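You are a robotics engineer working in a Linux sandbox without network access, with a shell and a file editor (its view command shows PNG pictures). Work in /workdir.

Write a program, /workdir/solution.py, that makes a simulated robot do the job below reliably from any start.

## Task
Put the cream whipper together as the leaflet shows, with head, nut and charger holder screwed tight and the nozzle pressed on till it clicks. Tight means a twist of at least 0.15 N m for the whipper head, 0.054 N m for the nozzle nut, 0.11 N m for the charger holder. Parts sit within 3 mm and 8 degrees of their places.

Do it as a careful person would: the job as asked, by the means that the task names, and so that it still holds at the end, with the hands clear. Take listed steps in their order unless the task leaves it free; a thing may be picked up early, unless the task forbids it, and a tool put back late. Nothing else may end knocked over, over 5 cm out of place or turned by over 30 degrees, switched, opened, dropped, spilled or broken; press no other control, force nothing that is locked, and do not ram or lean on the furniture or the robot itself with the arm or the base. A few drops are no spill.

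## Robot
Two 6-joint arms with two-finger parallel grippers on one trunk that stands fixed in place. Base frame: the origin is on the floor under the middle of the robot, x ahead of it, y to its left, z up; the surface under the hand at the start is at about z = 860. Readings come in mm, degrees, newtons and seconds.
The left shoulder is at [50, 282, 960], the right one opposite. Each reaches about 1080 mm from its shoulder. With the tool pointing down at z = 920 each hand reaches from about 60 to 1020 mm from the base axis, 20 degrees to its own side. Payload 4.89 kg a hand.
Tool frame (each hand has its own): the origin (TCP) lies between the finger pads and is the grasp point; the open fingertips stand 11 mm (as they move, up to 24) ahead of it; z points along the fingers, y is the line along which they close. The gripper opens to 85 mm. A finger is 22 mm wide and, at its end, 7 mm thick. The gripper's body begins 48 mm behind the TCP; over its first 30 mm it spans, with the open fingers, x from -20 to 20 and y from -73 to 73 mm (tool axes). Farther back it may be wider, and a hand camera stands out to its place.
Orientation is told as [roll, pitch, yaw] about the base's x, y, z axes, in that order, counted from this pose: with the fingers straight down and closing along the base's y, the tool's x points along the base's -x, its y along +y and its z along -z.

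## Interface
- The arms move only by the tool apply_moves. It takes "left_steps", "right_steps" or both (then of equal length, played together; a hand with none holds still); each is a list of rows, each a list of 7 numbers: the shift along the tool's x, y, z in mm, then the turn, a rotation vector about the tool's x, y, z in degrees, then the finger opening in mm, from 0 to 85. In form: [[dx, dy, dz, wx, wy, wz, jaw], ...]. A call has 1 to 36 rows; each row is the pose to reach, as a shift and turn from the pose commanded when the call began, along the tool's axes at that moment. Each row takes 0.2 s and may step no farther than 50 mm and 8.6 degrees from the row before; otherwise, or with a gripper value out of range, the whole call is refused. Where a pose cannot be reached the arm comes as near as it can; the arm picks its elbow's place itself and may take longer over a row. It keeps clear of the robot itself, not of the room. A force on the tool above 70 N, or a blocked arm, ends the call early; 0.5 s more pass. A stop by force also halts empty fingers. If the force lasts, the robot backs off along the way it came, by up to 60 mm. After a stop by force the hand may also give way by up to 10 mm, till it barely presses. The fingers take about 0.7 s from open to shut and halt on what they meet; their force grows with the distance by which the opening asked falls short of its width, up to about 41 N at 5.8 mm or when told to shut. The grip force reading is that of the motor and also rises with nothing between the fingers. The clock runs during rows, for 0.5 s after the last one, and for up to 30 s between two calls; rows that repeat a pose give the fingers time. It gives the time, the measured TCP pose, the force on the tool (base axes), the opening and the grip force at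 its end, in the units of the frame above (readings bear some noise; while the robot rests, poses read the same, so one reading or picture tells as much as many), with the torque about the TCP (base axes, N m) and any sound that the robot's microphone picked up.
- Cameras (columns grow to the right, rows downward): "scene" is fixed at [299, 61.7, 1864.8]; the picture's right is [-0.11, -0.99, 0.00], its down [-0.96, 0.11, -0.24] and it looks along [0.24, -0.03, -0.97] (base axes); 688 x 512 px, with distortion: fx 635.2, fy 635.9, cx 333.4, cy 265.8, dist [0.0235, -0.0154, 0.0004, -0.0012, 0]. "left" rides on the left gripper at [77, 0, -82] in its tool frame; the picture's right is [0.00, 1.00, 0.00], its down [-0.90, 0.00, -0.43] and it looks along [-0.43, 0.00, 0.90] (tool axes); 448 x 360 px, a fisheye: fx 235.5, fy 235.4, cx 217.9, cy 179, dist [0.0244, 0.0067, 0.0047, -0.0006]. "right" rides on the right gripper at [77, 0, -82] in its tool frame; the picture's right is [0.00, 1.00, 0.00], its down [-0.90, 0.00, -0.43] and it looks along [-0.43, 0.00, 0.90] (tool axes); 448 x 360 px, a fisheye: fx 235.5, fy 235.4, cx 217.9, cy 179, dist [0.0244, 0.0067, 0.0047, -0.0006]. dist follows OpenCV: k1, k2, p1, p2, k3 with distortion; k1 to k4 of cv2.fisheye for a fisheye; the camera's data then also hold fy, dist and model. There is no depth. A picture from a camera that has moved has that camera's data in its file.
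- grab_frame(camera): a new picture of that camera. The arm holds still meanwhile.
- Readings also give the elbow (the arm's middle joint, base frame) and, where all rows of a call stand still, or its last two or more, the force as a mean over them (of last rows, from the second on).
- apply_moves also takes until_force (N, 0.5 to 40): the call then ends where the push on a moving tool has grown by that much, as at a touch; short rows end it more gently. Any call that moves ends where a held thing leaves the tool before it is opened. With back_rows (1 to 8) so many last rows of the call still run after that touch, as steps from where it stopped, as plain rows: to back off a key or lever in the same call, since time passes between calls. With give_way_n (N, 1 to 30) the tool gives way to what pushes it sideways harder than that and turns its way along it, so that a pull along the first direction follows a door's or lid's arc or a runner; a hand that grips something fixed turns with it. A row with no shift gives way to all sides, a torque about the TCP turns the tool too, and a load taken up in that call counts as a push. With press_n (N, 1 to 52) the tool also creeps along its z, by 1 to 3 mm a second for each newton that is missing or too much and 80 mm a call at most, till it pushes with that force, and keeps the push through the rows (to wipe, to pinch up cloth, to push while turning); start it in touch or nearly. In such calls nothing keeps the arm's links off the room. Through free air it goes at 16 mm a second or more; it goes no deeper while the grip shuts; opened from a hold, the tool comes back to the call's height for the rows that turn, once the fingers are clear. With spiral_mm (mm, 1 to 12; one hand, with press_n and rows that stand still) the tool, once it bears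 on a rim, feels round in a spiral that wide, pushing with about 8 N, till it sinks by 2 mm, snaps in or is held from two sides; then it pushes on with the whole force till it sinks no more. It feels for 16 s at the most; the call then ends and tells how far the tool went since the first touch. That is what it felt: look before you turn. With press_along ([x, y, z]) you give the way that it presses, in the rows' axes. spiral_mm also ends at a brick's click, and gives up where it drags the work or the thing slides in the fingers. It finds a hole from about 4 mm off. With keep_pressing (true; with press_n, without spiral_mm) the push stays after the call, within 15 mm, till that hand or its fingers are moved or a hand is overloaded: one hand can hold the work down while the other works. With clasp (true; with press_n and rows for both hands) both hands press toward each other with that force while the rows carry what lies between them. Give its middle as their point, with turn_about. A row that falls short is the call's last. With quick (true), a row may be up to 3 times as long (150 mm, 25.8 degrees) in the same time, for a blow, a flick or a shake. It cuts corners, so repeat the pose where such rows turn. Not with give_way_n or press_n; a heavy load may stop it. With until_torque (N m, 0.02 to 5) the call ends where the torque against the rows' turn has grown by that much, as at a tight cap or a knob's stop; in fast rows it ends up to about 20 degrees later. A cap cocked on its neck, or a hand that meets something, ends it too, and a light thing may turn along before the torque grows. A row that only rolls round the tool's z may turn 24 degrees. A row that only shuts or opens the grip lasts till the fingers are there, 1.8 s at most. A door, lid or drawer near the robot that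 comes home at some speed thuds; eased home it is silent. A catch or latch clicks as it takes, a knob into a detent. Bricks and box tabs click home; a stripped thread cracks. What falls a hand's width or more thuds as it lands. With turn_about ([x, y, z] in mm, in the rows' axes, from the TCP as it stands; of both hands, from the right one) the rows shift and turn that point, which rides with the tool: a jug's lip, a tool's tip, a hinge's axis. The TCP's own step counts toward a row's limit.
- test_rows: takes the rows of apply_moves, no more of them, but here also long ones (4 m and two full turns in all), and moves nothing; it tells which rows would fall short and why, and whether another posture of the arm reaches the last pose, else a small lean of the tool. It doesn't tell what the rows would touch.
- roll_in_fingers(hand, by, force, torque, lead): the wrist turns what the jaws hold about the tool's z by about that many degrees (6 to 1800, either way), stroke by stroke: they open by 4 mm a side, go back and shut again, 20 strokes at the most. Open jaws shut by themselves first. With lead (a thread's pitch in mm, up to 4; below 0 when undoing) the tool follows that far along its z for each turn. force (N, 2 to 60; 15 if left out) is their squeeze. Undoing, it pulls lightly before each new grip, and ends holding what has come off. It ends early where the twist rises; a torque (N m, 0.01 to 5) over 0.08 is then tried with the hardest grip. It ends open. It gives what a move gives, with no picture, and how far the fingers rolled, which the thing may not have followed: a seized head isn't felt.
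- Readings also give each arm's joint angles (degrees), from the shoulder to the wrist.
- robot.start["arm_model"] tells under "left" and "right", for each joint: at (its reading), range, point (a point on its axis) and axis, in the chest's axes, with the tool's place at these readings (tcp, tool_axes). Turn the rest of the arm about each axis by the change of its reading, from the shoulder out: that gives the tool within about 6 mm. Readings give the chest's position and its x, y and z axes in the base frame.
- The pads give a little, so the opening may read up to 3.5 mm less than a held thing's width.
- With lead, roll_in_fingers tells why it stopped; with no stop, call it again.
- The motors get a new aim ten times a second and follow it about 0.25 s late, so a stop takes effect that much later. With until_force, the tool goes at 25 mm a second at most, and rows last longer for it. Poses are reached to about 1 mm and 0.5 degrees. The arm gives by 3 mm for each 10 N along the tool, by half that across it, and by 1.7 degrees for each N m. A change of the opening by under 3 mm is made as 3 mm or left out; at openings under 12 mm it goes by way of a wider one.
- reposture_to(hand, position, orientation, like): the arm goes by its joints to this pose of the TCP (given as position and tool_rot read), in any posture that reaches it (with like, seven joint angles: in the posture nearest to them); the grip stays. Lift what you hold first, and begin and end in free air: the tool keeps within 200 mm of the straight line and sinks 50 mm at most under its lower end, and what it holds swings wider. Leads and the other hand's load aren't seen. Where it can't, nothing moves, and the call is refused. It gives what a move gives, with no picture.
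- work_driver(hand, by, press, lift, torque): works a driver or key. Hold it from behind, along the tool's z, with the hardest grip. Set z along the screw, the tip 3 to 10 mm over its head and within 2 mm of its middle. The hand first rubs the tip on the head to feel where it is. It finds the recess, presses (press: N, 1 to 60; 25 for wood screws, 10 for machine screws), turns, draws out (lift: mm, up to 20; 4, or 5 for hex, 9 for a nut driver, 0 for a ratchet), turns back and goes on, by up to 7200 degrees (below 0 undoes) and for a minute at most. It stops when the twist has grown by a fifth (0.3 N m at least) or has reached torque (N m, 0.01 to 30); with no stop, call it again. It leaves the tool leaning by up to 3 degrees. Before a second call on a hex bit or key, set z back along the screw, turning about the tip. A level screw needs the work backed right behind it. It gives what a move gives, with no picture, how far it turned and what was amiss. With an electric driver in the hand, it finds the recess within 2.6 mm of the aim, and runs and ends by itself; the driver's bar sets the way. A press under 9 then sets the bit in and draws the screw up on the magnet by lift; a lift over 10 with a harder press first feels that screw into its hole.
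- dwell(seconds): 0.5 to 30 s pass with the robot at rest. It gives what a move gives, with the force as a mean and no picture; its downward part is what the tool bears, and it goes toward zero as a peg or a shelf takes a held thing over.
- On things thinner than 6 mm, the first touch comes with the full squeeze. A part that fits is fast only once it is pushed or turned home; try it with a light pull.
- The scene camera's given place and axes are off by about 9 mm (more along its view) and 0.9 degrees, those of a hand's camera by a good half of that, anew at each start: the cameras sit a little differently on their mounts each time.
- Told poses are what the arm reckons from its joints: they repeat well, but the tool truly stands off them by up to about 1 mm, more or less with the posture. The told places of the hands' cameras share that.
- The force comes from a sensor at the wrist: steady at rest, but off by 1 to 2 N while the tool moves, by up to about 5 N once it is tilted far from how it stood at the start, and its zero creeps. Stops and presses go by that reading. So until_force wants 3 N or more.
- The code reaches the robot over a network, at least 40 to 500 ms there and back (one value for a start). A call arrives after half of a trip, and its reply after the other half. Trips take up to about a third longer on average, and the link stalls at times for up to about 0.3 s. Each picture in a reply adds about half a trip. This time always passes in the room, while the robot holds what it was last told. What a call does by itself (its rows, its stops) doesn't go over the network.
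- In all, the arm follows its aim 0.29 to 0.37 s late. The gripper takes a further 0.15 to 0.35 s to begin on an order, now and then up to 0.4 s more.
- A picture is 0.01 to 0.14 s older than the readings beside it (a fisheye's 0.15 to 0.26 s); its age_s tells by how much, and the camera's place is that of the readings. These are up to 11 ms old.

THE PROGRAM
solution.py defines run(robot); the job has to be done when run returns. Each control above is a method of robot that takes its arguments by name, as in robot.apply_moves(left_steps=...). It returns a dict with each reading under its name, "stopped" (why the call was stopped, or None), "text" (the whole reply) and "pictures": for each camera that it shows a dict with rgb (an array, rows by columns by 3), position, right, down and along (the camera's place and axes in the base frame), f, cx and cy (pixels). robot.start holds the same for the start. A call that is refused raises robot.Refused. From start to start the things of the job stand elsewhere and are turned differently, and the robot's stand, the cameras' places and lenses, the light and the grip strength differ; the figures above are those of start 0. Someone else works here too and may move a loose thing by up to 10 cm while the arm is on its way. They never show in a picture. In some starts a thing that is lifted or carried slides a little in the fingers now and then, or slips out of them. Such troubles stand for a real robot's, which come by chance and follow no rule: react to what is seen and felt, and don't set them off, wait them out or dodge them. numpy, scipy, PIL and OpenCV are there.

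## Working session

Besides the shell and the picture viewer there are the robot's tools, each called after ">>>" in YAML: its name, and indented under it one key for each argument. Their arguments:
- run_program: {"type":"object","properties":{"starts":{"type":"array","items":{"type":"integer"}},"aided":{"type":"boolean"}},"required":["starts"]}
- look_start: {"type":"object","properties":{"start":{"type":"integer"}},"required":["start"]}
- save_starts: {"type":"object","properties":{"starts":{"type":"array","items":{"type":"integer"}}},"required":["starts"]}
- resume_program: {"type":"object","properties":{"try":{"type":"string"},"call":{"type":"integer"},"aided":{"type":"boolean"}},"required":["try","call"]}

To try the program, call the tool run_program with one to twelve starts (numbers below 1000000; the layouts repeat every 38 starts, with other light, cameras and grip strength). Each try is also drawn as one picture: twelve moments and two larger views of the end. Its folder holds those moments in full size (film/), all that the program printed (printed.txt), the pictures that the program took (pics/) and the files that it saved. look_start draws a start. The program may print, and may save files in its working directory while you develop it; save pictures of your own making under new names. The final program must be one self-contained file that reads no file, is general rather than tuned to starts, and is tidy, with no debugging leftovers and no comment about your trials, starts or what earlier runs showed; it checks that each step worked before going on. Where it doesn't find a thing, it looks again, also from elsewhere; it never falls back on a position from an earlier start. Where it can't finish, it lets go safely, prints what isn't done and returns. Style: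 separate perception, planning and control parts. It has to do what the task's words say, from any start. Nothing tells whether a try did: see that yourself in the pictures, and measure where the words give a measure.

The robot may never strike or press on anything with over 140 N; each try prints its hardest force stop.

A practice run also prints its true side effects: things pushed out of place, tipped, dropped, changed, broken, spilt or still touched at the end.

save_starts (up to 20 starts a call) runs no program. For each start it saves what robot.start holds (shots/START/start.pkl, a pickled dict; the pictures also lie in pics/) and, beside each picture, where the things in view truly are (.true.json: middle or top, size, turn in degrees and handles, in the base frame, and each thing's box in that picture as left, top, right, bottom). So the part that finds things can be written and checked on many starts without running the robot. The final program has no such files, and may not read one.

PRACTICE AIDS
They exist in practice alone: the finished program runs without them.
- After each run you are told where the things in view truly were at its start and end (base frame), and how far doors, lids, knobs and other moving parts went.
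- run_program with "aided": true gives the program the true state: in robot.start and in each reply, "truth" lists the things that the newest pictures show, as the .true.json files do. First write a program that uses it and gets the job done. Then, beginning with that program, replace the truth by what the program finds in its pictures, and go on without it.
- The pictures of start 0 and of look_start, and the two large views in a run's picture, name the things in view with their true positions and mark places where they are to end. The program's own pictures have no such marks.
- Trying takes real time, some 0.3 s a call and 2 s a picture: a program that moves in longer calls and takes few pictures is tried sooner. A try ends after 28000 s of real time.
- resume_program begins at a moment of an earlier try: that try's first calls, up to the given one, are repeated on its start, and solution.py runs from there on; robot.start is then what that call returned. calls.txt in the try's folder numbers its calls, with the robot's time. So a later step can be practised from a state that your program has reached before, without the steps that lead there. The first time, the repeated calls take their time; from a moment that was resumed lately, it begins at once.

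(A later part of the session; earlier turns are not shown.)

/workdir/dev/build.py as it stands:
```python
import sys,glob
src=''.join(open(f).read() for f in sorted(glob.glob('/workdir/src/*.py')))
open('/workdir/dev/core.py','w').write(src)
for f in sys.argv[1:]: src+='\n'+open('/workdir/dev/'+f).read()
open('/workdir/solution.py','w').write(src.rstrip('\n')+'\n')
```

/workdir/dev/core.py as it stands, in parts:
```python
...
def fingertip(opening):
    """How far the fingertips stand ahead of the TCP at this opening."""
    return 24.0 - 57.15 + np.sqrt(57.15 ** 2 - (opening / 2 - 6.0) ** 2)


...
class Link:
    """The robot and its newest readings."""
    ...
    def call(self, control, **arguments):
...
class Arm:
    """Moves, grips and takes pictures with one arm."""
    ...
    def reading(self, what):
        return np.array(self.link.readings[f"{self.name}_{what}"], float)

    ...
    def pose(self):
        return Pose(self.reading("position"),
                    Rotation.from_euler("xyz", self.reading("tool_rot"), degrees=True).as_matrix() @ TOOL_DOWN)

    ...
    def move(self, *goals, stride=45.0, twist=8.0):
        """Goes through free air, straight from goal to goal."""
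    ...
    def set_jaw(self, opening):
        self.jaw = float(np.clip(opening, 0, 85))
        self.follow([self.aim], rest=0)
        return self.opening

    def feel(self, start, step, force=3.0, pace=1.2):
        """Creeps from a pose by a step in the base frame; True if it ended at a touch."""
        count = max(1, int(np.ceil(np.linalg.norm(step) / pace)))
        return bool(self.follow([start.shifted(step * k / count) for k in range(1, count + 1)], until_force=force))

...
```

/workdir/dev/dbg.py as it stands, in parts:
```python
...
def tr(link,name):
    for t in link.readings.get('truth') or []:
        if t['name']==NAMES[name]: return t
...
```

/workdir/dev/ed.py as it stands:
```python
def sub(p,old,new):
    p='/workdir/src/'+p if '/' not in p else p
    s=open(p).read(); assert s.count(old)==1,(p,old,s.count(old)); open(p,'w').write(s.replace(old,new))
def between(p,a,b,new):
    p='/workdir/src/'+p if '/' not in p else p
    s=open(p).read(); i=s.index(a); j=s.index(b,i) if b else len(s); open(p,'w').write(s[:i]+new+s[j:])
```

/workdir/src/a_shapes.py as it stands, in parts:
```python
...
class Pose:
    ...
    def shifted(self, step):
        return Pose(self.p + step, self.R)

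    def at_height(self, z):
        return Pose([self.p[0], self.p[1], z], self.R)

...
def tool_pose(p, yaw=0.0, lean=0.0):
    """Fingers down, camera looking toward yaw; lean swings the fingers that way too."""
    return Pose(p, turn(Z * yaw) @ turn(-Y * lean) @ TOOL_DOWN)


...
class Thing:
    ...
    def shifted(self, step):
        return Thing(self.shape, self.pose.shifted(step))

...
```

```bash
cd /workdir; for s in 41 43; do echo == $s; sed -n '/> take gasket/,$p' runs/029_start$s/log.txt | cut -c1-190 | head -16; tail -8 runs/029_start$s/calls.txt | cut -c1-250; done; echo; sed -n '/> fit nut/,$p' runs/029_start39/log.txt | cut -c1-170 | grep -v "^.*>\ \|track" | head -70
```

```text
== 41
[65 138] > take gasket
[66 140]   mv l 6 until_for=6 [494.3, 202.3, 915.2] -10.1 F [0.3, -0.7, 0.1] Tz -0.01 w 20.0 
[67 142]   mv l 1 [494.3, 202.3, 915.2] -10.1 F [0.0, -0.4, 0.0] Tz -0.01 w 10.4 
[68 143] > insert gasket
[69 146]   mv l 13 [551.0, 68.1, 1064.1] 52.6 F [0.3, -0.1, 0.0] Tz -0.01 w 0.0 stopped in row 12 (left hand): the held thing
[69 146] !! in insert the left arm was held up: stopped in row 12 (left hand): the held thing left the tool; the commanded pose is now the measured one
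[69 146] > free_hands
[70 148] > set_down
[71 151] !! in set_down the gasket has slipped out
[71 151] !! in free_hands the gasket has slipped out
[71 151] !! in fit the gasket has slipped out
[72 154] END ['bottle', 'tube']
65 138.4 s grab_frame
66 140.4 s apply_moves
67 141.7 s apply_moves
68 143.4 s apply_moves
69 146.5 s apply_moves
70 148.2 s apply_moves
71 151.2 s apply_moves
72 154.2 s apply_moves
== 43
[67 173] > take gasket
[68 176]   mv l 6 until_for=6 [390.6, 137.4, 914.6] -19.8 F [-0.1, 0.1, 0.7] Tz 0.0 w 20.5 
[69 178]   mv l 1 [390.6, 137.4, 914.6] -19.8 F [-0.1, -0.3, 0.5] Tz -0.01 w 9.7 
[70 180] > insert gasket
[73 188]   mv l 20 [449.4, -77.1, 1064.6] -58.6 F [0.2, 0.2, 0.4] Tz 0.01 w 0.0 stopped in row 12 (left hand): the held thing heard: thud
[73 188] !! in insert the left arm was held up: stopped in row 12 (left hand): the held thing left the tool; the commanded pose is now the measured one
[73 188] > free_hands
[74 190]   mv l 5 [449.3, -77.4, 1083.5] -58.6 F [-0.2, -0.5, -0.1] Tz 0.0 w 0.0  heard: thud, thud
[74 190] > set_down
[75 193] !! in set_down the gasket has slipped out
[75 193] !! in free_hands the gasket has slipped out
[75 193] !! in fit the gasket has slipped out
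[76 196] END ['bottle', 'tube']
69 177.9 s apply_moves
70 179.9 s apply_moves
71 183.5 s apply_moves
72 183.9 s grab_frame
73 187.5 s apply_moves
74 189.6 s apply_moves
75 192.6 s apply_moves
76 195.9 s apply_moves

[155 375]   mv r 1 [330.5, -449.8, 1200.3] -0.2 F [0.2, 0.4, -0.5] Tz 0.0 w 60.0 
[162 391] recognise [158, 160, 162] 0.24 nut [ 406.3 -314.   872. ] yaw0 tilt0.0 | true d[-3.7 -1. ] z[868.0, 893.0] tilt90 (0.1s)
[162 391] recognise [158, 160, 162] 0.46 nut [ 398.9 -309.7  881.2] az-13 | true d[0.8 0.5] z[868.0, 893.0] tilt90 (0.5s)
[163 395]   mv r 1 [410.6, -316.9, 945.6] -60.1 F [-0.4, -0.3, -0.6] Tz -0.02 w 29.2 
[166 400]   mv r 9 until_for=6 [411.2, -313.1, 897.3] -13.1 F [0.6, 0.4, -0.3] Tz -0.01 w 29.2 
[167 402]   mv r 1 [411.2, -313.1, 897.3] -13.1 F [0.4, 0.1, 0.2] Tz -0.01 w 17.6 
[170 410]   mv r 19 until_for=3.0 [385.1, -189.2, 901.9] -2.3 F [0.5, 0.3, -0.8] Tz -0.01 w 17.6 stopped in row 12 (right hand): the force on 
[172 412]   mv r 1 [385.1, -189.1, 901.9] -2.3 F [0.6, 0.6, -0.6] Tz 0.01 w 29.2 
[174 416]   mv r 1 [385.5, -189.1, 939.8] -2.3 F [0.7, 0.1, -0.5] Tz -0.02 w 60.4 
[180 430] recognise [176, 178, 180] 0.27 nut [ 379.9 -186.8  872. ] yaw0 tilt0.0 | true d[-4.1  2.2] z[868.0, 893.0] tilt90 (0.0s)
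[180 430] recognise [176, 178, 180] 0.50 nut [ 372.2 -188.8  881.2] az-1 | true d[ 0.5 -0.1] z[868.0, 893.0] tilt90 (0.5s)
[181 434]   mv r 1 [385.5, -189.3, 930.1] 150.2 F [0.9, 0.3, -0.5] Tz -0.01 w 29.2 
[184 442]   mv r 9 until_for=6 [384.6, -189.1, 897.0] -1.0 F [0.2, 0.5, 0.2] Tz 0.0 w 29.2 
[185 444]   mv r 1 [384.6, -189.1, 897.1] -1.0 F [0.2, 0.6, 0.2] Tz 0.0 w 17.6 
[188 451]   mv r 19 until_for=3.0 [384.9, -188.8, 897.0] -2.0 F [0.8, 0.7, -0.3] Tz 0.01 w 17.6 stopped in row 16 (right hand): the force on 
[190 454]   mv r 1 [384.8, -188.8, 897.0] -2.0 F [0.8, 0.2, -0.4] Tz 0.02 w 29.2 
[192 458]   mv r 1 [385.6, -188.9, 930.2] -2.0 F [0.3, 0.6, -0.3] Tz -0.01 w 60.4 
[198 472] recognise [194, 196, 198] 0.28 nut [ 380.  -186.5  872. ] yaw0 tilt0.0 | true d[-4.   2.5] z[868.0, 893.0] tilt90 (0.1s)
[198 472] recognise [194, 196, 198] 0.50 nut [ 372.4 -188.6  881.2] az-1 | true d[0.7 0.2] z[868.0, 893.0] tilt90 (0.5s)
[199 475]   mv r 1 [385.2, -189.0, 925.2] 150.0 F [1.0, 0.1, -0.3] Tz 0.01 w 29.2 
[202 484]   mv r 9 until_for=6 [384.9, -188.3, 897.4] -1.2 F [0.9, 0.1, -0.4] Tz -0.02 w 29.2 
[203 485]   mv r 1 [384.9, -188.3, 897.4] -1.2 F [1.0, -0.1, -0.1] Tz -0.01 w 17.6 
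[206 493]   mv r 19 until_for=3.0 [385.2, -189.4, 897.2] -2.2 F [1.1, 0.8, -0.2] Tz 0.0 w 17.6 stopped in row 17 (right hand): the force on 
[208 496]   mv r 1 [385.1, -189.4, 897.2] -2.2 F [1.1, 0.7, -0.1] Tz 0.02 w 29.2 
[210 500]   mv r 1 [385.2, -189.2, 930.1] -2.2 F [0.6, 0.1, -0.3] Tz -0.01 w 60.4 
[216 513] recognise [212, 214, 216] 0.28 nut [ 379.5 -186.9  872. ] yaw0 tilt0.0 | true d[-4.5  3.1] z[868.0, 893.0] tilt90 (0.0s)
[216 513] recognise [212, 214, 216] 0.52 nut [ 372.  -189.1  881.2] az-1 | true d[0.3 0.8] z[868.0, 893.0] tilt90 (0.4s)
[217 517]   mv r 1 [385.1, -189.3, 925.5] 149.9 F [0.8, -0.1, -0.1] Tz 0.0 w 29.2 
[220 525]   mv r 9 until_for=6 [384.0, -189.0, 897.2] -0.4 F [0.6, 0.7, 0.2] Tz 0.0 w 29.2 
[221 527]   mv r 1 [384.0, -189.0, 897.2] -0.4 F [0.8, 0.6, 0.0] Tz -0.01 w 17.6 
[224 534]   mv r 19 until_for=3.0 [385.1, -188.6, 897.1] -2.1 F [0.6, 0.2, 0.1] Tz 0.0 w 17.6 stopped in row 16 (right hand): the force on 
[226 537]   mv r 1 [385.0, -188.6, 897.1] -2.2 F [0.7, 0.2, 0.4] Tz -0.01 w 29.2 
[228 541]   mv r 1 [385.3, -188.5, 930.0] -2.2 F [1.2, 0.3, -0.9] Tz -0.01 w 60.4 
[234 554] recognise [230, 232, 234] 0.26 nut [ 380.6 -186.2  872. ] yaw0 tilt0.0 | true d[-4.4  1.8] z[868.0, 893.0] tilt90 (0.0s)
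[234 554] recognise [230, 232, 234] 0.52 nut [ 373.2 -188.3  881.2] az-0 | true d[ 0.4 -0.3] z[868.0, 893.0] tilt90 (0.4s)
[235 558]   mv r 1 [385.3, -188.8, 925.2] 150.0 F [0.8, 0.1, -0.8] Tz -0.01 w 29.2 
[238 566]   mv r 9 until_for=6 [385.6, -188.2, 896.9] 0.0 F [0.4, 0.3, -0.4] Tz -0.01 w 29.2 
[239 568]   mv r 1 [385.6, -188.3, 897.0] -0.5 F [0.2, 0.6, -0.5] Tz 0.01 w 17.6 
[242 575]   mv r 19 until_for=3.0 [385.6, -189.3, 896.8] -2.2 F [0.9, 0.2, -0.2] Tz 0.0 w 17.6 stopped in row 17 (right hand): the force on 
[244 578]   mv r 1 [385.6, -189.3, 896.8] -2.2 F [0.9, -0.1, -0.7] Tz 0.0 w 29.2 
[245 580] !! in fetch the nut does not come to stand
[247 584]   mv r 1 [385.0, -189.2, 975.3] -2.2 F [0.8, 0.6, -0.9] Tz -0.01 w 60.4 
[253 597] recognise [249, 251, 253] 0.27 nut [ 381.4 -187.8  872. ] yaw0 tilt0.0 | true d[-3.6  1.2] z[868.0, 893.0] tilt90 (0.0s)
[253 597] recognise [249, 251, 253] 0.53 nut [ 373.2 -189.1  881.2] az-0 | true d[ 0.5 -0.1] z[868.0, 893.0] tilt90 (0.4s)
[254 600]   mv r 1 [385.1, -188.6, 925.2] 150.0 F [0.4, 0.3, -0.8] Tz -0.02 w 29.2 
[257 609]   mv r 9 until_for=6 [385.7, -189.4, 897.5] -0.3 F [0.6, 0.3, -0.1] Tz -0.01 w 29.2 
[258 610]   mv r 1 [385.6, -189.5, 897.5] -0.3 F [0.7, 0.4, 0.1] Tz -0.01 w 17.6 
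[261 618]   mv r 19 until_for=3.0 [385.2, -189.0, 897.4] -2.1 F [0.6, 0.5, 0.9] Tz 0.0 w 17.6 stopped in row 16 (right hand): the force on 
[263 621]   mv r 1 [385.3, -189.0, 897.4] -2.1 F [0.8, 0.4, -0.1] Tz 0.02 w 29.2 
[265 625]   mv r 1 [385.1, -189.2, 931.1] -2.1 F [0.3, -0.2, -1.3] Tz -0.03 w 60.4 
[271 639] recognise [267, 269, 271] 0.28 nut [ 380.2 -187.6  872. ] yaw0 tilt0.0 | true d[-4.8  1.4] z[868.0, 893.0] tilt90 (0.0s)
[271 639] recognise [267, 269, 271] 0.52 nut [ 372.7 -188.5  881.2] az-1 | true d[-0.1  0.4] z[868.0, 893.0] tilt90 (0.4s)
[272 642]   mv r 1 [385.1, -189.0, 925.3] 150.0 F [0.7, 0.6, -0.4] Tz 0.0 w 29.2 
[275 650]   mv r 9 until_for=6 [385.0, -189.2, 897.1] -0.9 F [0.8, 0.5, 0.1] Tz 0.02 w 29.2 
[276 652]   mv r 1 [385.0, -189.1, 897.1] -0.9 F [0.8, 0.6, -0.2] Tz 0.0 w 17.6 
[279 660]   mv r 19 until_for=3.0 [385.4, -189.2, 897.3] -2.3 F [0.9, 0.3, 0.5] Tz 0.01 w 17.6 stopped in row 16 (right hand): the force on 
[281 662]   mv r 1 [385.4, -189.2, 897.3] -2.3 F [0.7, 0.4, 0.5] Tz 0.01 w 29.2 
[283 666]   mv r 1 [385.3, -189.1, 930.6] -2.3 F [1.2, 0.7, -0.8] Tz -0.02 w 60.4 
[289 679] recognise [285, 287, 289] 0.27 nut [ 380.6 -186.7  872. ] yaw0 tilt0.0 | true d[-4.4  2.3] z[868.0, 893.0] tilt90 (0.0s)
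[289 679] recognise [285, 287, 289] 0.52 nut [ 373.2 -188.4  881.2] az-2 | true d[0.4 0.2] z[868.0, 893.0] tilt90 (0.5s)
[290 682]   mv r 1 [385.4, -189.1, 925.6] 150.1 F [0.3, 0.4, -0.4] Tz -0.01 w 29.2 
[293 688]   mv r 8 until_for=6 [396.2, -188.8, 899.4] 178.4 F [0.0, 0.0, 0.8] Tz 0.05 w 29.2 
[294 690]   mv r 1 [396.2, -188.8, 899.4] 178.4 F [0.0, -0.1, 0.8] Tz 0.01 w 17.6 
[296 695]   mv r 26 [385.9, -174.0, 931.6] 92.2 F [-0.5, -1.0, 0.6] Tz -0.05 w 0.0 stopped in row 13 (right hand): the held thin
[296 695] !! in set_down the right arm was held up: stopped in row 13 (right hand): the held thing left the tool; the commanded pose is now the measured one
[296 695] !! in fetch the right arm was held up: stopped in row 13 (right hand): the held thing left the tool; the commanded pose is now the measured one
[298 700] !! in set_down the nut has slipped out
[298 700] !! in free_hands the nut has slipped out
[298 700] !! in fit the nut has slipped out
[299 707] END ['bottle', 'tube', 'gasket', 'head']grep: warning: stray \ before white space
```

```bash
cd /workdir && sed -n '/> finish head/,/> fit nut/p;/> finish nut/,/> fit nozzle/p;/> finish holder/,$p' runs/029_start42/log.txt | cut -c1-160 | grep -v "^\[[0-9 ]*\] >"; grep -B7 -m1 "held thing" runs/029_start42/log.txt | cut -c1-190; grep "torque gr" runs/029_start42/log.txt | cut -c1-150
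cat > dev/e2.py <<'E'
def run(robot):
    link=Link(robot); arm=Arm(link,'left'); out=open('log.txt','w')
    def T():
        link.call('grab_frame',camera='left'); return tr(link,'gasket')
    post=np.array(T()['centre'])
    for k in range(12):
        arm.set_jaw(56); arm.move(tool_pose([*post[:2],990])); t=T()
        if t is None or t['centre'][2]<850: break
        c=np.array(t['centre']); foot=t['foot_top_z'][0]; jaw=(38,32)[k%2]
        g=tool_pose([*c[:2],max(foot-10,872.8)+fingertip(jaw)])
        arm.move(g.shifted(Z*35)); arm.feel(g.shifted(Z*35),-Z*35,6,5); arm.set_jaw(jaw); w,f=arm.opening,arm.reading('grasp_force')
        rel=c-arm.pose.p; msg=''
        try:
            top=tool_pose([*post[:2],1000])
            arm.move(g.shifted(Z*20),stride=8); arm.move(g.at_height(1000),tool_pose([post[0]+20,post[1]+110,1000],100),top)
        except Setback as e: msg=str(e)[25:90]
        t=T(); d=t and np.array(t['centre'])-arm.pose.p-rel
        print(k,jaw,w,f,'foot',foot,'d',d,'tilt',t and t['tilt'],msg,file=out,flush=True)
        if not msg and t and abs(d[2])<25:
            z=892.5-(rel+d)[2]; arm.move(top.at_height(z+20)); arm.feel(top.at_height(z+20),-Z*20,4,3); arm.set_jaw(56)
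E
python3 dev/build.py dbg.py e2.py
```

```text
[130 306]   mv l 1 [581.3, 209.5, 1091.0] -166.9 F [0.5, -0.5, 0.0] Tz 0.0 w 69.1 
[134 314] find_whipper [132, 134] 0.59 head [579.4 209.3 997. ] yaw-50 tilt0.0 | true d[0.6 0.4] z[997.0, 1041.0] tilt0 (0.1s)
[134 314] gauge [132, 134] 0.59 head [579.3 209.2 996.9] yaw-50 tilt0.5 | true d[0.5 0.4] z[997.0, 1041.0] tilt0 (0.2s)
[134 314] plan_steadying right 24.1 [575.4 204.8 945.5] yaw48 ax[ 0.58  0.64 -0.5 ] (3.6s)
[135 319]   mv r 1 [330.8, -450.1, 1200.8] -0.1 F [0.4, -0.4, -0.1] Tz 0.0 w 85.1 
[139 332]   mv r 14 until_for=8 [575.4, 204.5, 944.8] 48.0 F [2.6, 3.7, -2.6] Tz -0.19 w 85.1 
[140 335]   mv r 1 [575.2, 204.9, 945.2] 48.0 F [0.4, 3.6, -2.5] Tz -0.17 w 61.6 
[140 335] plan_regrip left 9.7 [ 579.4  209.3 1024.2] yaw48 ax[ 0.  0. -1.] (0.9s)
[141 337]   mv l 1 [330.4, 450.8, 1200.5] 0.2 F [-0.2, 0.7, 0.7] Tz 0.01 w 72.4 
[143 344]   mv l 13 until_for=6 [579.6, 210.1, 1023.9] 48.0 F [-0.2, -0.1, 0.8] Tz 0.01 w 72.4 
[144 346]   mv l 1 [580.6, 209.4, 1024.9] 48.0 F [3.5, -2.5, 3.0] Tz 0.2 w 57.2 
[145 347]   mv l 2 press_n=5 [580.5, 209.0, 1024.8] 46.8 F [4.1, -3.0, 4.7] Tz 0.5 w 57.2 
[147 351]   mv l 1 [581.0, 208.9, 1024.7] 46.9 F [0.1, 0.2, 0.6] Tz 0.01 w 72.7 
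[150 357]   mv r 1 [575.7, 204.9, 945.1] 48.2 F [3.5, 4.1, -2.8] Tz -0.14 w 85.1 
[235 584]   mv l 1 [570.7, 222.1, 1092.0] -98.6 F [-0.8, -0.8, -0.7] Tz 0.0 w 70.0 
[239 591] find_whipper [237, 239] 0.55 head [580.8 207.7 997. ] yaw-51 tilt0.0 | true d[-0.   0.7] z[997.0, 1041.0] tilt0 (0.1s)
[240 594]    TRUTH whipper bottle [580.0, 207.0, 939.0] -> [585.0, 204.0, 942.0] tilt 5
[240 594]    TRUTH measuring tube [580.0, 207.0, 991.0] -> [588.0, 203.0, 993.0] tilt 5
[240 594]    TRUTH head gasket [581.0, 207.0, 1011.0] -> [590.0, 202.0, 1013.0] tilt 5
[240 594]    TRUTH whipper head [587.0, 212.0, 1019.0] -> [597.0, 207.0, 1021.0] tilt 5
[240 594]    TRUTH nozzle nut [570.0, 220.0, 1040.0] -> [581.0, 214.0, 1043.0] tilt 5
[240 594]   mv l 1 [580.5, 209.7, 1076.2] 60.4 F [-1.0, 0.6, 4.9] Tz 0.01 w 8.8 
[241 595]    TRUTH whipper bottle [585.0, 204.0, 942.0] -> [579.0, 209.0, 941.0] tilt 2
[241 595]    TRUTH measuring tube [588.0, 203.0, 993.0] -> [580.0, 209.0, 992.0] tilt 2
[241 595]    TRUTH head gasket [590.0, 202.0, 1013.0] -> [582.0, 209.0, 1012.0] tilt 2
[241 595]    TRUTH whipper head [597.0, 207.0, 1021.0] -> [589.0, 214.0, 1020.0] tilt 2
[241 595]    TRUTH nozzle nut [581.0, 214.0, 1043.0] -> [572.0, 222.0, 1041.0] tilt 2
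[241 595]   mv l 10 [578.0, 212.2, 1093.0] 45.3 F [-0.4, -0.5, -0.2] Tz 0.0 w 0.0 stopped in row 4 (left hand): the held thing 
[241 595] !! in touch_top the left arm was held up: stopped in row 4 (left hand): the held thing left the tool; the commanded pose is now the measured one
[241 595] !! in finish the left arm was held up: stopped in row 4 (left hand): the held thing left the tool; the commanded pose is now the measured one
[242 597]    TRUTH whipper bottle [579.0, 209.0, 941.0] -> [577.0, 210.0, 939.0] tilt 0
[242 597]    TRUTH measuring tube [580.0, 209.0, 992.0] -> [576.0, 210.0, 991.0] tilt 0
[242 597]    TRUTH head gasket [582.0, 209.0, 1012.0] -> [577.0, 210.0, 1011.0] tilt 0
[242 597]    TRUTH whipper head [589.0, 214.0, 1020.0] -> [583.0, 215.0, 1019.0] tilt 0
[242 597]    TRUTH nozzle nut [572.0, 222.0, 1041.0] -> [566.0, 223.0, 1040.0] tilt 0
[243 599]   mv l 1 [578.1, 212.2, 1138.2] 45.4 F [-0.2, -0.2, -0.5] Tz 0.01 w 70.4 
[247 606] find_whipper [245, 247] 0.56 head [577.3 210.6 997. ] yaw-52 tilt0.0 | true d[0.6 0.6] z[997.0, 1041.0] tilt0 (0.1s)
[248 608]   mv l 1 [580.8, 207.7, 1074.3] -59.9 F [-0.4, -0.5, 0.5] Tz 0.03 w 0.0 
[250 615]   mv l 20 until_for=3.0 [567.8, 223.4, 1076.5] -0.2 F [-0.3, -0.3, 1.0] Tz 0.02 w 0.0 stopped in row 16 (left hand): the force on t
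[251 617] plan_steadying right 24.4 [572.1 206.9 966.8] yaw36 ax[ 0.74  0.54 -0.41] (3.5s)
[252 622]   mv r 1 [330.1, -450.4, 1199.4] -0.1 F [0.7, -0.2, -0.3] Tz -0.01 w 85.1 
[256 634]   mv r 14 until_for=8 [573.0, 206.3, 967.1] 36.0 F [3.0, 3.9, -2.2] Tz -0.31 w 85.1 
[257 636]    TRUTH nozzle nut [566.0, 223.0, 1040.0] -> [569.0, 222.0, 1040.0] tilt 1
[257 636]   mv r 1 [572.8, 206.6, 967.6] 35.5 F [0.5, 5.8, -0.4] Tz -0.34 w 61.2 
[257 636] plan_regrip left 6.4 [ 567.4  223.2 1062.4] yaw12 ax[ 0.  0. -1.] (0.7s)
[258 639]   mv l 1 [330.2, 450.5, 1200.5] 0.3 F [-0.3, -0.4, 0.7] Tz 0.02 w 28.8 
[260 644]   mv l 8 until_for=6 [566.7, 223.0, 1061.9] 12.0 F [0.1, 0.2, 0.4] Tz 0.02 w 28.8 
[261 646]   mv l 1 [566.8, 222.7, 1061.9] 12.0 F [0.6, -2.9, 1.2] Tz 0.0 w 18.7 
[262 647]   mv l 2 press_n=5 [566.6, 223.2, 1061.8] 10.0 F [0.2, -2.4, 5.2] Tz 0.09 w 18.7 
[263 648]   mv l 2 press_n=5 [566.6, 222.9, 1061.8] 8.2 F [-0.8, -1.6, 5.3] Tz 0.1 w 18.7 
[264 650]   mv l 2 press_n=5 [566.7, 222.9, 1061.8] 6.3 F [-0.4, -1.5, 5.5] Tz 0.12 w 18.7 
[265 651]   mv l 2 press_n=5 [566.8, 222.9, 1061.8] 4.4 F [-0.6, -1.3, 5.1] Tz 0.12 w 18.7 
[266 652]   mv l 2 press_n=5 [566.9, 223.0, 1061.8] 2.1 F [-1.6, -0.8, 4.6] Tz 0.12 w 18.7 
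[267 653]   mv l 2 press_n=5 [567.0, 223.1, 1061.8] 0.4 F [-0.3, -0.6, 5.4] Tz 0.17 w 18.7 
[269 656]   mv l 1 [567.2, 223.0, 1061.8] -0.2 F [-0.4, 0.2, 0.6] Tz 0.0 w 28.8 
[273 664]   mv r 1 [573.4, 206.6, 967.6] 36.4 F [3.2, 4.3, -2.7] Tz -0.3 w 85.1 
[418 1009]   mv l 1 [588.3, 198.0, 1137.2] 81.7 F [0.6, -0.4, 0.2] Tz -0.01 w 70.7 
[422 1016] find_whipper [420, 422] 0.48 head [579.3 207.6 997. ] yaw-50 tilt0.0 | true d[0.4 0.8] z[997.0, 1041.0] tilt0 (0.1s)
[422 1016] gauge [420, 422] 0.52 holder [ 588.4  196.4 1028.2] yaw-164 tilt0.5 | true d[0.3 0.7] z[1027.0, 1102.0] tilt0 (0.2s)
[422 1016] plan_steadying right 25.6 [576.2 202.1 966.8] yaw60 ax[ 0.46  0.79 -0.41] (3.6s)
[423 1022]   mv r 1 [330.2, -450.0, 1199.9] -0.4 F [-0.1, 0.1, 0.0] Tz 0.02 w 85.1 
[428 1037]   mv r 14 until_for=8 [576.1, 202.1, 966.6] 60.0 F [2.7, 4.8, -2.8] Tz -0.12 w 85.1 
[429 1040]    TRUTH gas charger [588.0, 197.0, 1059.0] -> [591.0, 195.0, 1060.0] tilt 1
[429 1040]    TRUTH nozzle nut [568.0, 220.0, 1040.0] -> [571.0, 219.0, 1040.0] tilt 1
[429 1040]    TRUTH piping nozzle [568.0, 220.0, 1062.0] -> [571.0, 219.0, 1063.0] tilt 1
[429 1040]   mv r 1 [576.0, 202.0, 967.1] 59.5 F [0.1, 6.6, -2.2] Tz -0.12 w 59.9 
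[429 1040] plan_regrip left 9.8 [ 588.4  197.  1107.4] yaw-12 ax[ 0.  0. -1.] (0.6s)
[430 1042]   mv l 1 [330.9, 449.6, 1199.8] 0.2 F [0.0, -0.1, -0.3] Tz 0.01 w 39.6 
[433 1049]   mv l 9 until_for=6 [588.4, 197.1, 1107.6] -11.9 F [0.0, -1.6, 0.3] Tz 0.02 w 39.6 
[434 1051]   mv l 1 [588.3, 196.9, 1107.8] -11.9 F [-0.3, -2.3, 0.6] Tz 0.01 w 28.8 
[435 1052]   mv l 2 press_n=5 [588.1, 196.9, 1107.7] -13.7 F [-0.7, -0.3, 6.9] Tz 0.19 w 28.8 
[436 1053]   mv l 2 press_n=5 [588.0, 196.8, 1107.7] -15.7 F [-1.4, -0.9, 4.7] Tz 0.2 w 28.8 
[437 1054]   mv l 2 press_n=5 [588.0, 196.8, 1107.7] -17.6 F [-1.3, -0.2, 4.1] Tz 0.2 w 28.8 
[438 1056]   mv l 2 press_n=5 [587.9, 196.9, 1107.7] -19.8 F [-0.4, -1.1, 4.9] Tz 0.2 w 28.8 
[439 1057]   mv l 2 press_n=5 [587.9, 196.9, 1107.7] -21.5 F [-0.2, -0.6, 4.6] Tz 0.17 w 28.8 
[440 1058]   mv l 2 press_n=5 [587.9, 196.9, 1107.6] -23.5 F [-0.4, -0.2, 4.7] Tz 0.29 w 28.8 
[442 1061]   mv l 1 [587.9, 196.8, 1107.6] -24.2 F [0.0, 0.1, 0.3] Tz 0.01 w 40.9 
[445 1068]   mv r 1 [576.0, 202.0, 967.0] 60.1 F [2.8, 4.9, -2.8] Tz -0.12 w 85.1 
[448 1075] END ['bottle', 'tube', 'gasket', 'head', 'nut', 'nozzle', 'charger', 'holder']
[240 594]    TRUTH nozzle nut [570.0, 220.0, 1040.0] -> [581.0, 214.0, 1043.0] tilt 5
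[240 594]   mv l 1 [580.5, 209.7, 1076.2] 60.4 F [-1.0, 0.6, 4.9] Tz 0.01 w 8.8 
[241 595]    TRUTH whipper bottle [585.0, 204.0, 942.0] -> [579.0, 209.0, 941.0] tilt 2
[241 595]    TRUTH measuring tube [588.0, 203.0, 993.0] -> [580.0, 209.0, 992.0] tilt 2
[241 595]    TRUTH head gasket [590.0, 202.0, 1013.0] -> [582.0, 209.0, 1012.0] tilt 2
[241 595]    TRUTH whipper head [597.0, 207.0, 1021.0] -> [589.0, 214.0, 1020.0] tilt 2
[241 595]    TRUTH nozzle nut [581.0, 214.0, 1043.0] -> [572.0, 222.0, 1041.0] tilt 2
[241 595]   mv l 10 [578.0, 212.2, 1093.0] 45.3 F [-0.4, -0.5, -0.2] Tz 0.0 w 0.0 stopped in row 4 (left hand): the held thing 
[125 297]   mv l 29 press_n=12 until_tor=0.12 [581.6, 209.5, 1024.0] -167.4 F [-0.3, 1.9, 0.5] Tz -0.01 w 58.0 stopped in row 28 (left hand): the torq
[230 575]   mv l 29 press_n=5 until_tor=0.07 [570.8, 221.9, 1061.2] -99.3 F [-0.7, -1.4, 0.9] Tz 0.0 w 17.6 stopped in row 24 (left hand): the torque 
[413 1001]   mv l 29 press_n=10 until_tor=0.12 [588.4, 198.1, 1109.2] 81.3 F [-0.6, 0.4, 0.3] Tz -0.02 w 28.8 stopped in row 9 (left hand): the torque
```

>>> run_program:
  starts: [39,41,42,43]
  aided: true

```text
start 39: the program ran to its end; ended at 179 s after 103 calls; force stops 0; side effects: none; picture: runs/030_start39/film.png
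truly, at the start (base frame, mm): whipper bottle middle [510.0, -42.0, 939.0], turned 153.0 degrees; measuring tube middle [409.0, -238.0, 898.0], turned -52.0 degrees; head gasket middle [406.0, 120.0, 892.0], turned -92.0 degrees; gas charger middle [360.0, -294.0, 904.0], turned 168.0 degrees; whipper head middle [525.0, -163.0, 894.0], turned -88.0 degrees; nozzle nut middle [409.0, -316.0, 881.0], turned -16.0 degrees; piping nozzle middle [321.0, -26.0, 880.0], turned 61.0 degrees; charger holder middle [545.0, -315.0, 886.0], turned 40.0 degrees; dairy board middle [448.0, -102.0, 875.0], turned -92.0 degrees
truly, at the end (base frame, mm): whipper bottle middle [505.0, -41.0, 939.0], turned 153.0 degrees; measuring tube middle [406.0, -238.0, 898.0], turned -52.0 degrees; head gasket middle [415.0, 121.0, 888.0], turned -99.0 degrees; gas charger middle [358.0, -294.0, 904.0], turned 169.0 degrees; whipper head middle [521.0, -162.0, 894.0], turned -88.0 degrees; nozzle nut middle [408.0, -313.0, 881.0], turned 74.0 degrees; piping nozzle middle [319.0, -28.0, 880.0], turned -25.0 degrees; charger holder middle [548.0, -312.0, 886.0], turned 23.0 degrees; dairy board middle [444.0, -101.0, 875.0], turned -92.0 degrees; juice glass middle [648.0, 161.0, 903.0], turned 88.0 degrees; juice glass middle [651.0, 261.0, 903.0], turned 88.0 degrees; leaflet middle [689.0, -111.0, 993.0], turned -92.0 degrees; orange half middle [763.0, 162.0, 892.0], turned 88.0 degrees; breakfast board middle [765.0, 235.0, 867.0], turned 88.0 degrees; orange half middle [766.0, 247.0, 892.0], turned 88.0 degrees; cheese plate middle [430.0, 499.0, 864.0], turned 88.0 degrees

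start 41: the program ran to its end; ended at 148 s after 102 calls; force stops 0; side effects: cw gasket is still touched; picture: runs/030_start41/film.png
truly, at the start (base frame, mm): whipper bottle middle [535.0, 13.0, 939.0], turned -157.0 degrees; measuring tube middle [414.0, 48.0, 898.0], turned -131.0 degrees; head gasket middle [492.0, 187.0, 892.0], turned -100.0 degrees; gas charger middle [535.0, -227.0, 904.0], turned -178.0 degrees; whipper head middle [594.0, 225.0, 894.0], turned 10.0 degrees; nozzle nut middle [404.0, -117.0, 881.0], turned -143.0 degrees; piping nozzle middle [471.0, -177.0, 880.0], turned 63.0 degrees; charger holder middle [554.0, -320.0, 886.0], turned 177.0 degrees; juice glass middle [737.0, 192.0, 903.0], turned 80.0 degrees; juice glass middle [755.0, 291.0, 903.0], turned 80.0 degrees; dairy board middle [501.0, -39.0, 875.0], turned -100.0 degrees
truly, at the end (base frame, mm): whipper bottle middle [528.0, 14.0, 939.0], turned -156.0 degrees; measuring tube middle [406.0, 48.0, 898.0], turned -130.0 degrees; head gasket middle [501.0, 185.0, 891.0], turned -100.0 degrees; gas charger middle [531.0, -226.0, 904.0], turned -177.0 degrees; whipper head middle [583.0, 227.0, 894.0], turned 11.0 degrees; nozzle nut middle [401.0, -120.0, 881.0], turned -53.0 degrees; piping nozzle middle [468.0, -178.0, 880.0], turned -24.0 degrees; charger holder middle [553.0, -324.0, 886.0], turned -69.0 degrees; dairy board middle [495.0, -38.0, 875.0], turned -100.0 degrees; juice glass middle [737.0, 192.0, 903.0], turned 80.0 degrees; juice glass middle [755.0, 291.0, 903.0], turned 80.0 degrees; orange half middle [851.0, 177.0, 892.0], turned 80.0 degrees; leaflet middle [739.0, -82.0, 993.0], turned -100.0 degrees; breakfast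 board middle [864.0, 248.0, 867.0], turned 80.0 degrees; orange half middle [866.0, 260.0, 892.0], turned 80.0 degrees; cheese plate middle [570.0, 559.0, 864.0], turned 80.0 degrees

start 42: the program ran to its end; ended at 174 s after 104 calls; force stops 1, the hardest at 70 N; side effects: cw charger on the floor; picture: runs/030_start42/film.png
truly, at the start (base frame, mm): whipper bottle middle [581.0, 209.0, 939.0], turned 98.0 degrees; measuring tube middle [414.0, 261.0, 898.0], turned 26.0 degrees; head gasket middle [438.0, 355.0, 892.0], turned -82.0 degrees; gas charger middle [359.0, 273.0, 892.0], turned -53.0 degrees; whipper head middle [518.0, 381.0, 894.0], turned 49.0 degrees; nozzle nut middle [426.0, 38.0, 881.0], turned 83.0 degrees; piping nozzle middle [471.0, 18.0, 880.0], turned 50.0 degrees; charger holder middle [486.0, -124.0, 886.0], turned 71.0 degrees; juice glass middle [654.0, 538.0, 903.0], turned 98.0 degrees; juice glass middle [668.0, 439.0, 903.0], turned 98.0 degrees; raclette cheese slice middle [431.0, 738.0, 868.0]; raclette cheese slice middle [356.0, 727.0, 868.0]; cheese plate middle [393.0, 733.0, 864.0], turned 98.0 degrees; raclette pan middle [542.0, 725.0, 871.0], turned 8.0 degrees
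truly, at the end (base frame, mm): whipper bottle middle [573.0, 206.0, 939.0], turned 100.0 degrees; measuring tube middle [405.0, 255.0, 898.0], turned 27.0 degrees; head gasket middle [438.0, 349.0, 892.0], turned -76.0 degrees; whipper head middle [508.0, 377.0, 894.0], turned 50.0 degrees; nozzle nut middle [425.0, 32.0, 881.0], turned -1.0 degrees; piping nozzle middle [469.0, 13.0, 880.0], turned -30.0 degrees; charger holder middle [484.0, -126.0, 886.0], turned 91.0 degrees; dairy board middle [512.0, 140.0, 875.0], turned -81.0 degrees; juice glass middle [668.0, 439.0, 903.0], turned 98.0 degrees; juice glass middle [654.0, 538.0, 903.0], turned 98.0 degrees; leaflet middle [758.0, 179.0, 993.0], turned -82.0 degrees; orange half middle [781.0, 460.0, 892.0], turned 98.0 degrees; breakfast board middle [771.0, 532.0, 867.0], turned 98.0 degrees; orange half middle [769.0, 544.0, 892.0], turned 98.0 degrees; raclette cheese slice middle [356.0, 727.0, 868.0]; cheese plate middle [393.0, 733.0, 864.0], turned 98.0 degrees

start 43: the program ran to its end; ended at 234 s after 115 calls; force stops 0; side effects: none; picture: runs/030_start43/film.png
truly, at the start (base frame, mm): whipper bottle middle [447.0, -64.0, 939.0], turned -29.0 degrees; measuring tube middle [309.0, -28.0, 898.0], turned 9.0 degrees; head gasket middle [385.0, 122.0, 892.0], turned -93.0 degrees; gas charger middle [385.0, -259.0, 904.0], turned -42.0 degrees; whipper head middle [468.0, 93.0, 894.0], turned -75.0 degrees; nozzle nut middle [303.0, -77.0, 881.0], turned -179.0 degrees; piping nozzle middle [471.0, -366.0, 880.0], turned 33.0 degrees; charger holder middle [501.0, -169.0, 886.0], turned 60.0 degrees; walnut middle [591.0, -415.0, 879.0], turned 140.0 degrees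; dairy board middle [424.0, -101.0, 875.0], turned -93.0 degrees; walnut middle [592.0, -454.0, 880.0], turned 94.0 degrees; juice glass middle [627.0, 160.0, 903.0], turned 87.0 degrees; walnut middle [642.0, -412.0, 880.0], turned 119.0 degrees; leaflet middle [665.0, -113.0, 993.0], turned -93.0 degrees; walnut middle [593.0, -493.0, 880.0], turned 109.0 degrees
truly, at the end (base frame, mm): whipper bottle middle [446.0, -63.0, 939.0], turned -29.0 degrees; measuring tube middle [309.0, -11.0, 898.0], turned 9.0 degrees; head gasket middle [417.0, 162.0, 874.0], turned 57.0 degrees; gas charger middle [384.0, -259.0, 904.0], turned -42.0 degrees; whipper head middle [467.0, 91.0, 894.0], turned -76.0 degrees; nozzle nut middle [302.0, -37.0, 881.0], turned -96.0 degrees; piping nozzle middle [557.0, -483.0, 868.0], turned 176.0 degrees; charger holder middle [506.0, -163.0, 886.0], turned 45.0 degrees; dairy board middle [423.0, -100.0, 875.0], turned -93.0 degrees; juice glass middle [627.0, 160.0, 903.0], turned 87.0 degrees; juice glass middle [632.0, 260.0, 903.0], turned 87.0 degrees; leaflet middle [665.0, -113.0, 993.0], turned -93.0 degrees; orange half middle [746.0, 244.0, 892.0], turned 87.0 degrees; breakfast board middle [746.0, 232.0, 867.0], turned 87.0 degrees; raclette cheese slice middle [376.0, 503.0, 868.0]; cheese plate middle [414.0, 501.0, 864.0], turned 87.0 degrees
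```

```bash
cd /workdir && tail -n 13 runs/030_*/log.txt | cut -c1-150
```

```text
==> runs/030_start39/log.txt <==
0 38 38.8 1.0 foot 890.0 d [ -0.2  -1.6 -97.1] tilt 0 
1 32 37.6 29.4 foot 890.0 d [  2.1   0.6 -20. ] tilt 0  stopped in row 4 (left hand): the held thing left the tool; the 
2 38 38.4 0.5 foot 890.0 d [  1.5  -0.5 -97.7] tilt 0 
3 32 37.6 29.5 foot 890.0 d [  0.8   0.8 -19.9] tilt 0  stopped in row 4 (left hand): the held thing left the tool; the 
4 38 38.4 0.3 foot 890.0 d [  3.9  -0.9 -96.6] tilt 0 
5 32 37.6 29.4 foot 890.0 d [  0.   -0.7 -20.4] tilt 0  stopped in row 4 (left hand): the held thing left the tool; the 
6 38 38.4 1.1 foot 890.0 d [  3.3  -0.2 -97.6] tilt 0 
7 32 37.6 29.6 foot 890.0 d [ -0.4   0.1 -19.6] tilt 0  stopped in row 4 (left hand): the held thing left the tool; the 
8 38 38.8 1.3 foot 890.0 d [  3.1  -0.7 -97.3] tilt 0 
9 32 37.6 29.8 foot 890.0 d [  0.5  -1.8 -19.6] tilt 0  stopped in row 4 (left hand): the held thing left the tool; the 
10 38 39.2 0.5 foot 890.0 d [  2.5  -0.2 -97.2] tilt 0 
11 32 37.6 29.6 foot 890.0 d [  2.6   0.3 -20. ] tilt 23  stopped in row 4 (left hand): the held thing left the tool; the 

==> runs/030_start41/log.txt <==
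0 38 38.4 0.7 foot 890.0 d [ -1.6   0.1 -96.9] tilt 0 
1 32 37.2 27.9 foot 890.0 d [  0.5  -0.4 -19.9] tilt 0  stopped in row 4 (left hand): the held thing left the tool; the 
2 38 38.8 0.4 foot 890.0 d [ -0.3   0.2 -98.1] tilt 0 
3 32 37.2 27.9 foot 890.0 d [ -0.5   0.6 -19.7] tilt 0  stopped in row 4 (left hand): the held thing left the tool; the 
4 38 38.8 1.1 foot 890.0 d [  0.6  -0.4 -97.4] tilt 0 
5 32 37.2 27.6 foot 890.0 d [ -0.1   0.  -20.4] tilt 0  stopped in row 4 (left hand): the held thing left the tool; the 
6 38 38.8 1.0 foot 890.0 d [  1.9   1.5 -98. ] tilt 0 
7 32 37.2 27.7 foot 890.0 d [ -0.1  -1.9 -19.9] tilt 0  stopped in row 4 (left hand): the held thing left the tool; the 
8 38 38.8 0.7 foot 885.0 d [   6.1   -0.1 -106. ] tilt 44 
9 32 42.8 46.5 foot 868.0 d [  1.4   0.4 -18.2] tilt 45  stopped in row 4 (left hand): the held thing left the tool; the 
10 38 43.2 23.7 foot 871.0 d [ 0.1  0.  -9.4] tilt 35  stopped in row 3 (left hand): the held thing left the tool; the 
11 32 43.2 44.9 foot 871.0 d [ -0.3  -0.2 -15.1] tilt 39  stopped in row 4 (left hand): the held thing left the tool; the 

==> runs/030_start42/log.txt <==
0 38 38.9 1.2 foot 890.0 d [ -1.1  -1.2 -96.8] tilt 0 
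1 32 37.3 23.2 foot 890.0 d [  1.    0.7 -19.6] tilt 0  stopped in row 4 (left hand): the held thing left the tool; the 
2 38 38.9 2.3 foot 890.0 d [ -0.3  -1.5 -97. ] tilt 0 
3 32 37.3 23.6 foot 890.0 d [ -0.3   1.3 -19.8] tilt 0  stopped in row 4 (left hand): the held thing left the tool; the 
4 38 38.3 1.0 foot 890.0 d [ -0.1  -3.4 -97.7] tilt 0 
5 32 37.3 23.4 foot 890.0 d [ -1.6   1.  -13.5] tilt 0  stopped in row 4 (left hand): the force on the tool passed its l
6 38 38.3 1.5 foot 890.0 d [ -1.   -3.5 -97.1] tilt 0 
7 32 37.3 24.7 foot 890.0 d [ -0.1  -0.4 -11.6] tilt 1  stopped in row 4 (left hand): the held thing left the tool; the 
8 38 38.9 1.2 foot 890.0 d [ -1.1  -4.5 -97.1] tilt 0 
9 32 37.3 23.0 foot 890.0 d [  0.6   1.3 -12.2] tilt 0  stopped in row 4 (left hand): the held thing left the tool; the 
10 38 38.9 0.5 foot 890.0 d [ -1.2  -4.8 -97.6] tilt 0 
11 32 37.3 23.7 foot 890.0 d [  0.3   0.4 -19.5] tilt 0  stopped in row 4 (left hand): the held thing left the tool; the 

==> runs/030_start43/log.txt <==
0 38 38.9 1.3 foot 890.0 d [ -1.6  -1.2 -97.6] tilt 0 
1 32 37.4 25.8 foot 890.0 d [ 0.2  0.1 -8.8] tilt 3 
2 38 38.9 0.3 foot 890.0 d [ -1.1  -0.7 -97.4] tilt 0 
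3 32 37.4 25.5 foot 890.0 d [  0.9  -2.  -40. ] tilt 0  stopped in row 1 (left hand): the held thing left the tool; the 
4 38 39.2 2.4 foot 890.0 d [  2.1   0.2 -97.1] tilt 0 
5 32 37.4 25.4 foot 890.0 d [ -0.6   2.8 -20. ] tilt 0  stopped in row 2 (left hand): the held thing left the tool; the 
6 38 39.2 2.8 foot 890.0 d [  2.6  -0.7 -97.2] tilt 0 
7 32 37.4 25.8 foot 890.0 d [  28.4   38.3 -114.9] tilt 180  stopped in row 3 (left hand): the held thing left the tool; the 
8 38 38.9 1.3 foot 872.0 d [  31.9   39.9 -104.7] tilt 180 
9 32 32.4 0.5 foot 872.0 d [  31.9   39.6 -101.1] tilt 180 
10 38 38.5 0.2 foot 872.0 d [  32.5   39.7 -101.6] tilt 180 
11 32 32.4 1.0 foot 872.0 d [  32.4   40.5 -101. ] tilt 180 
```

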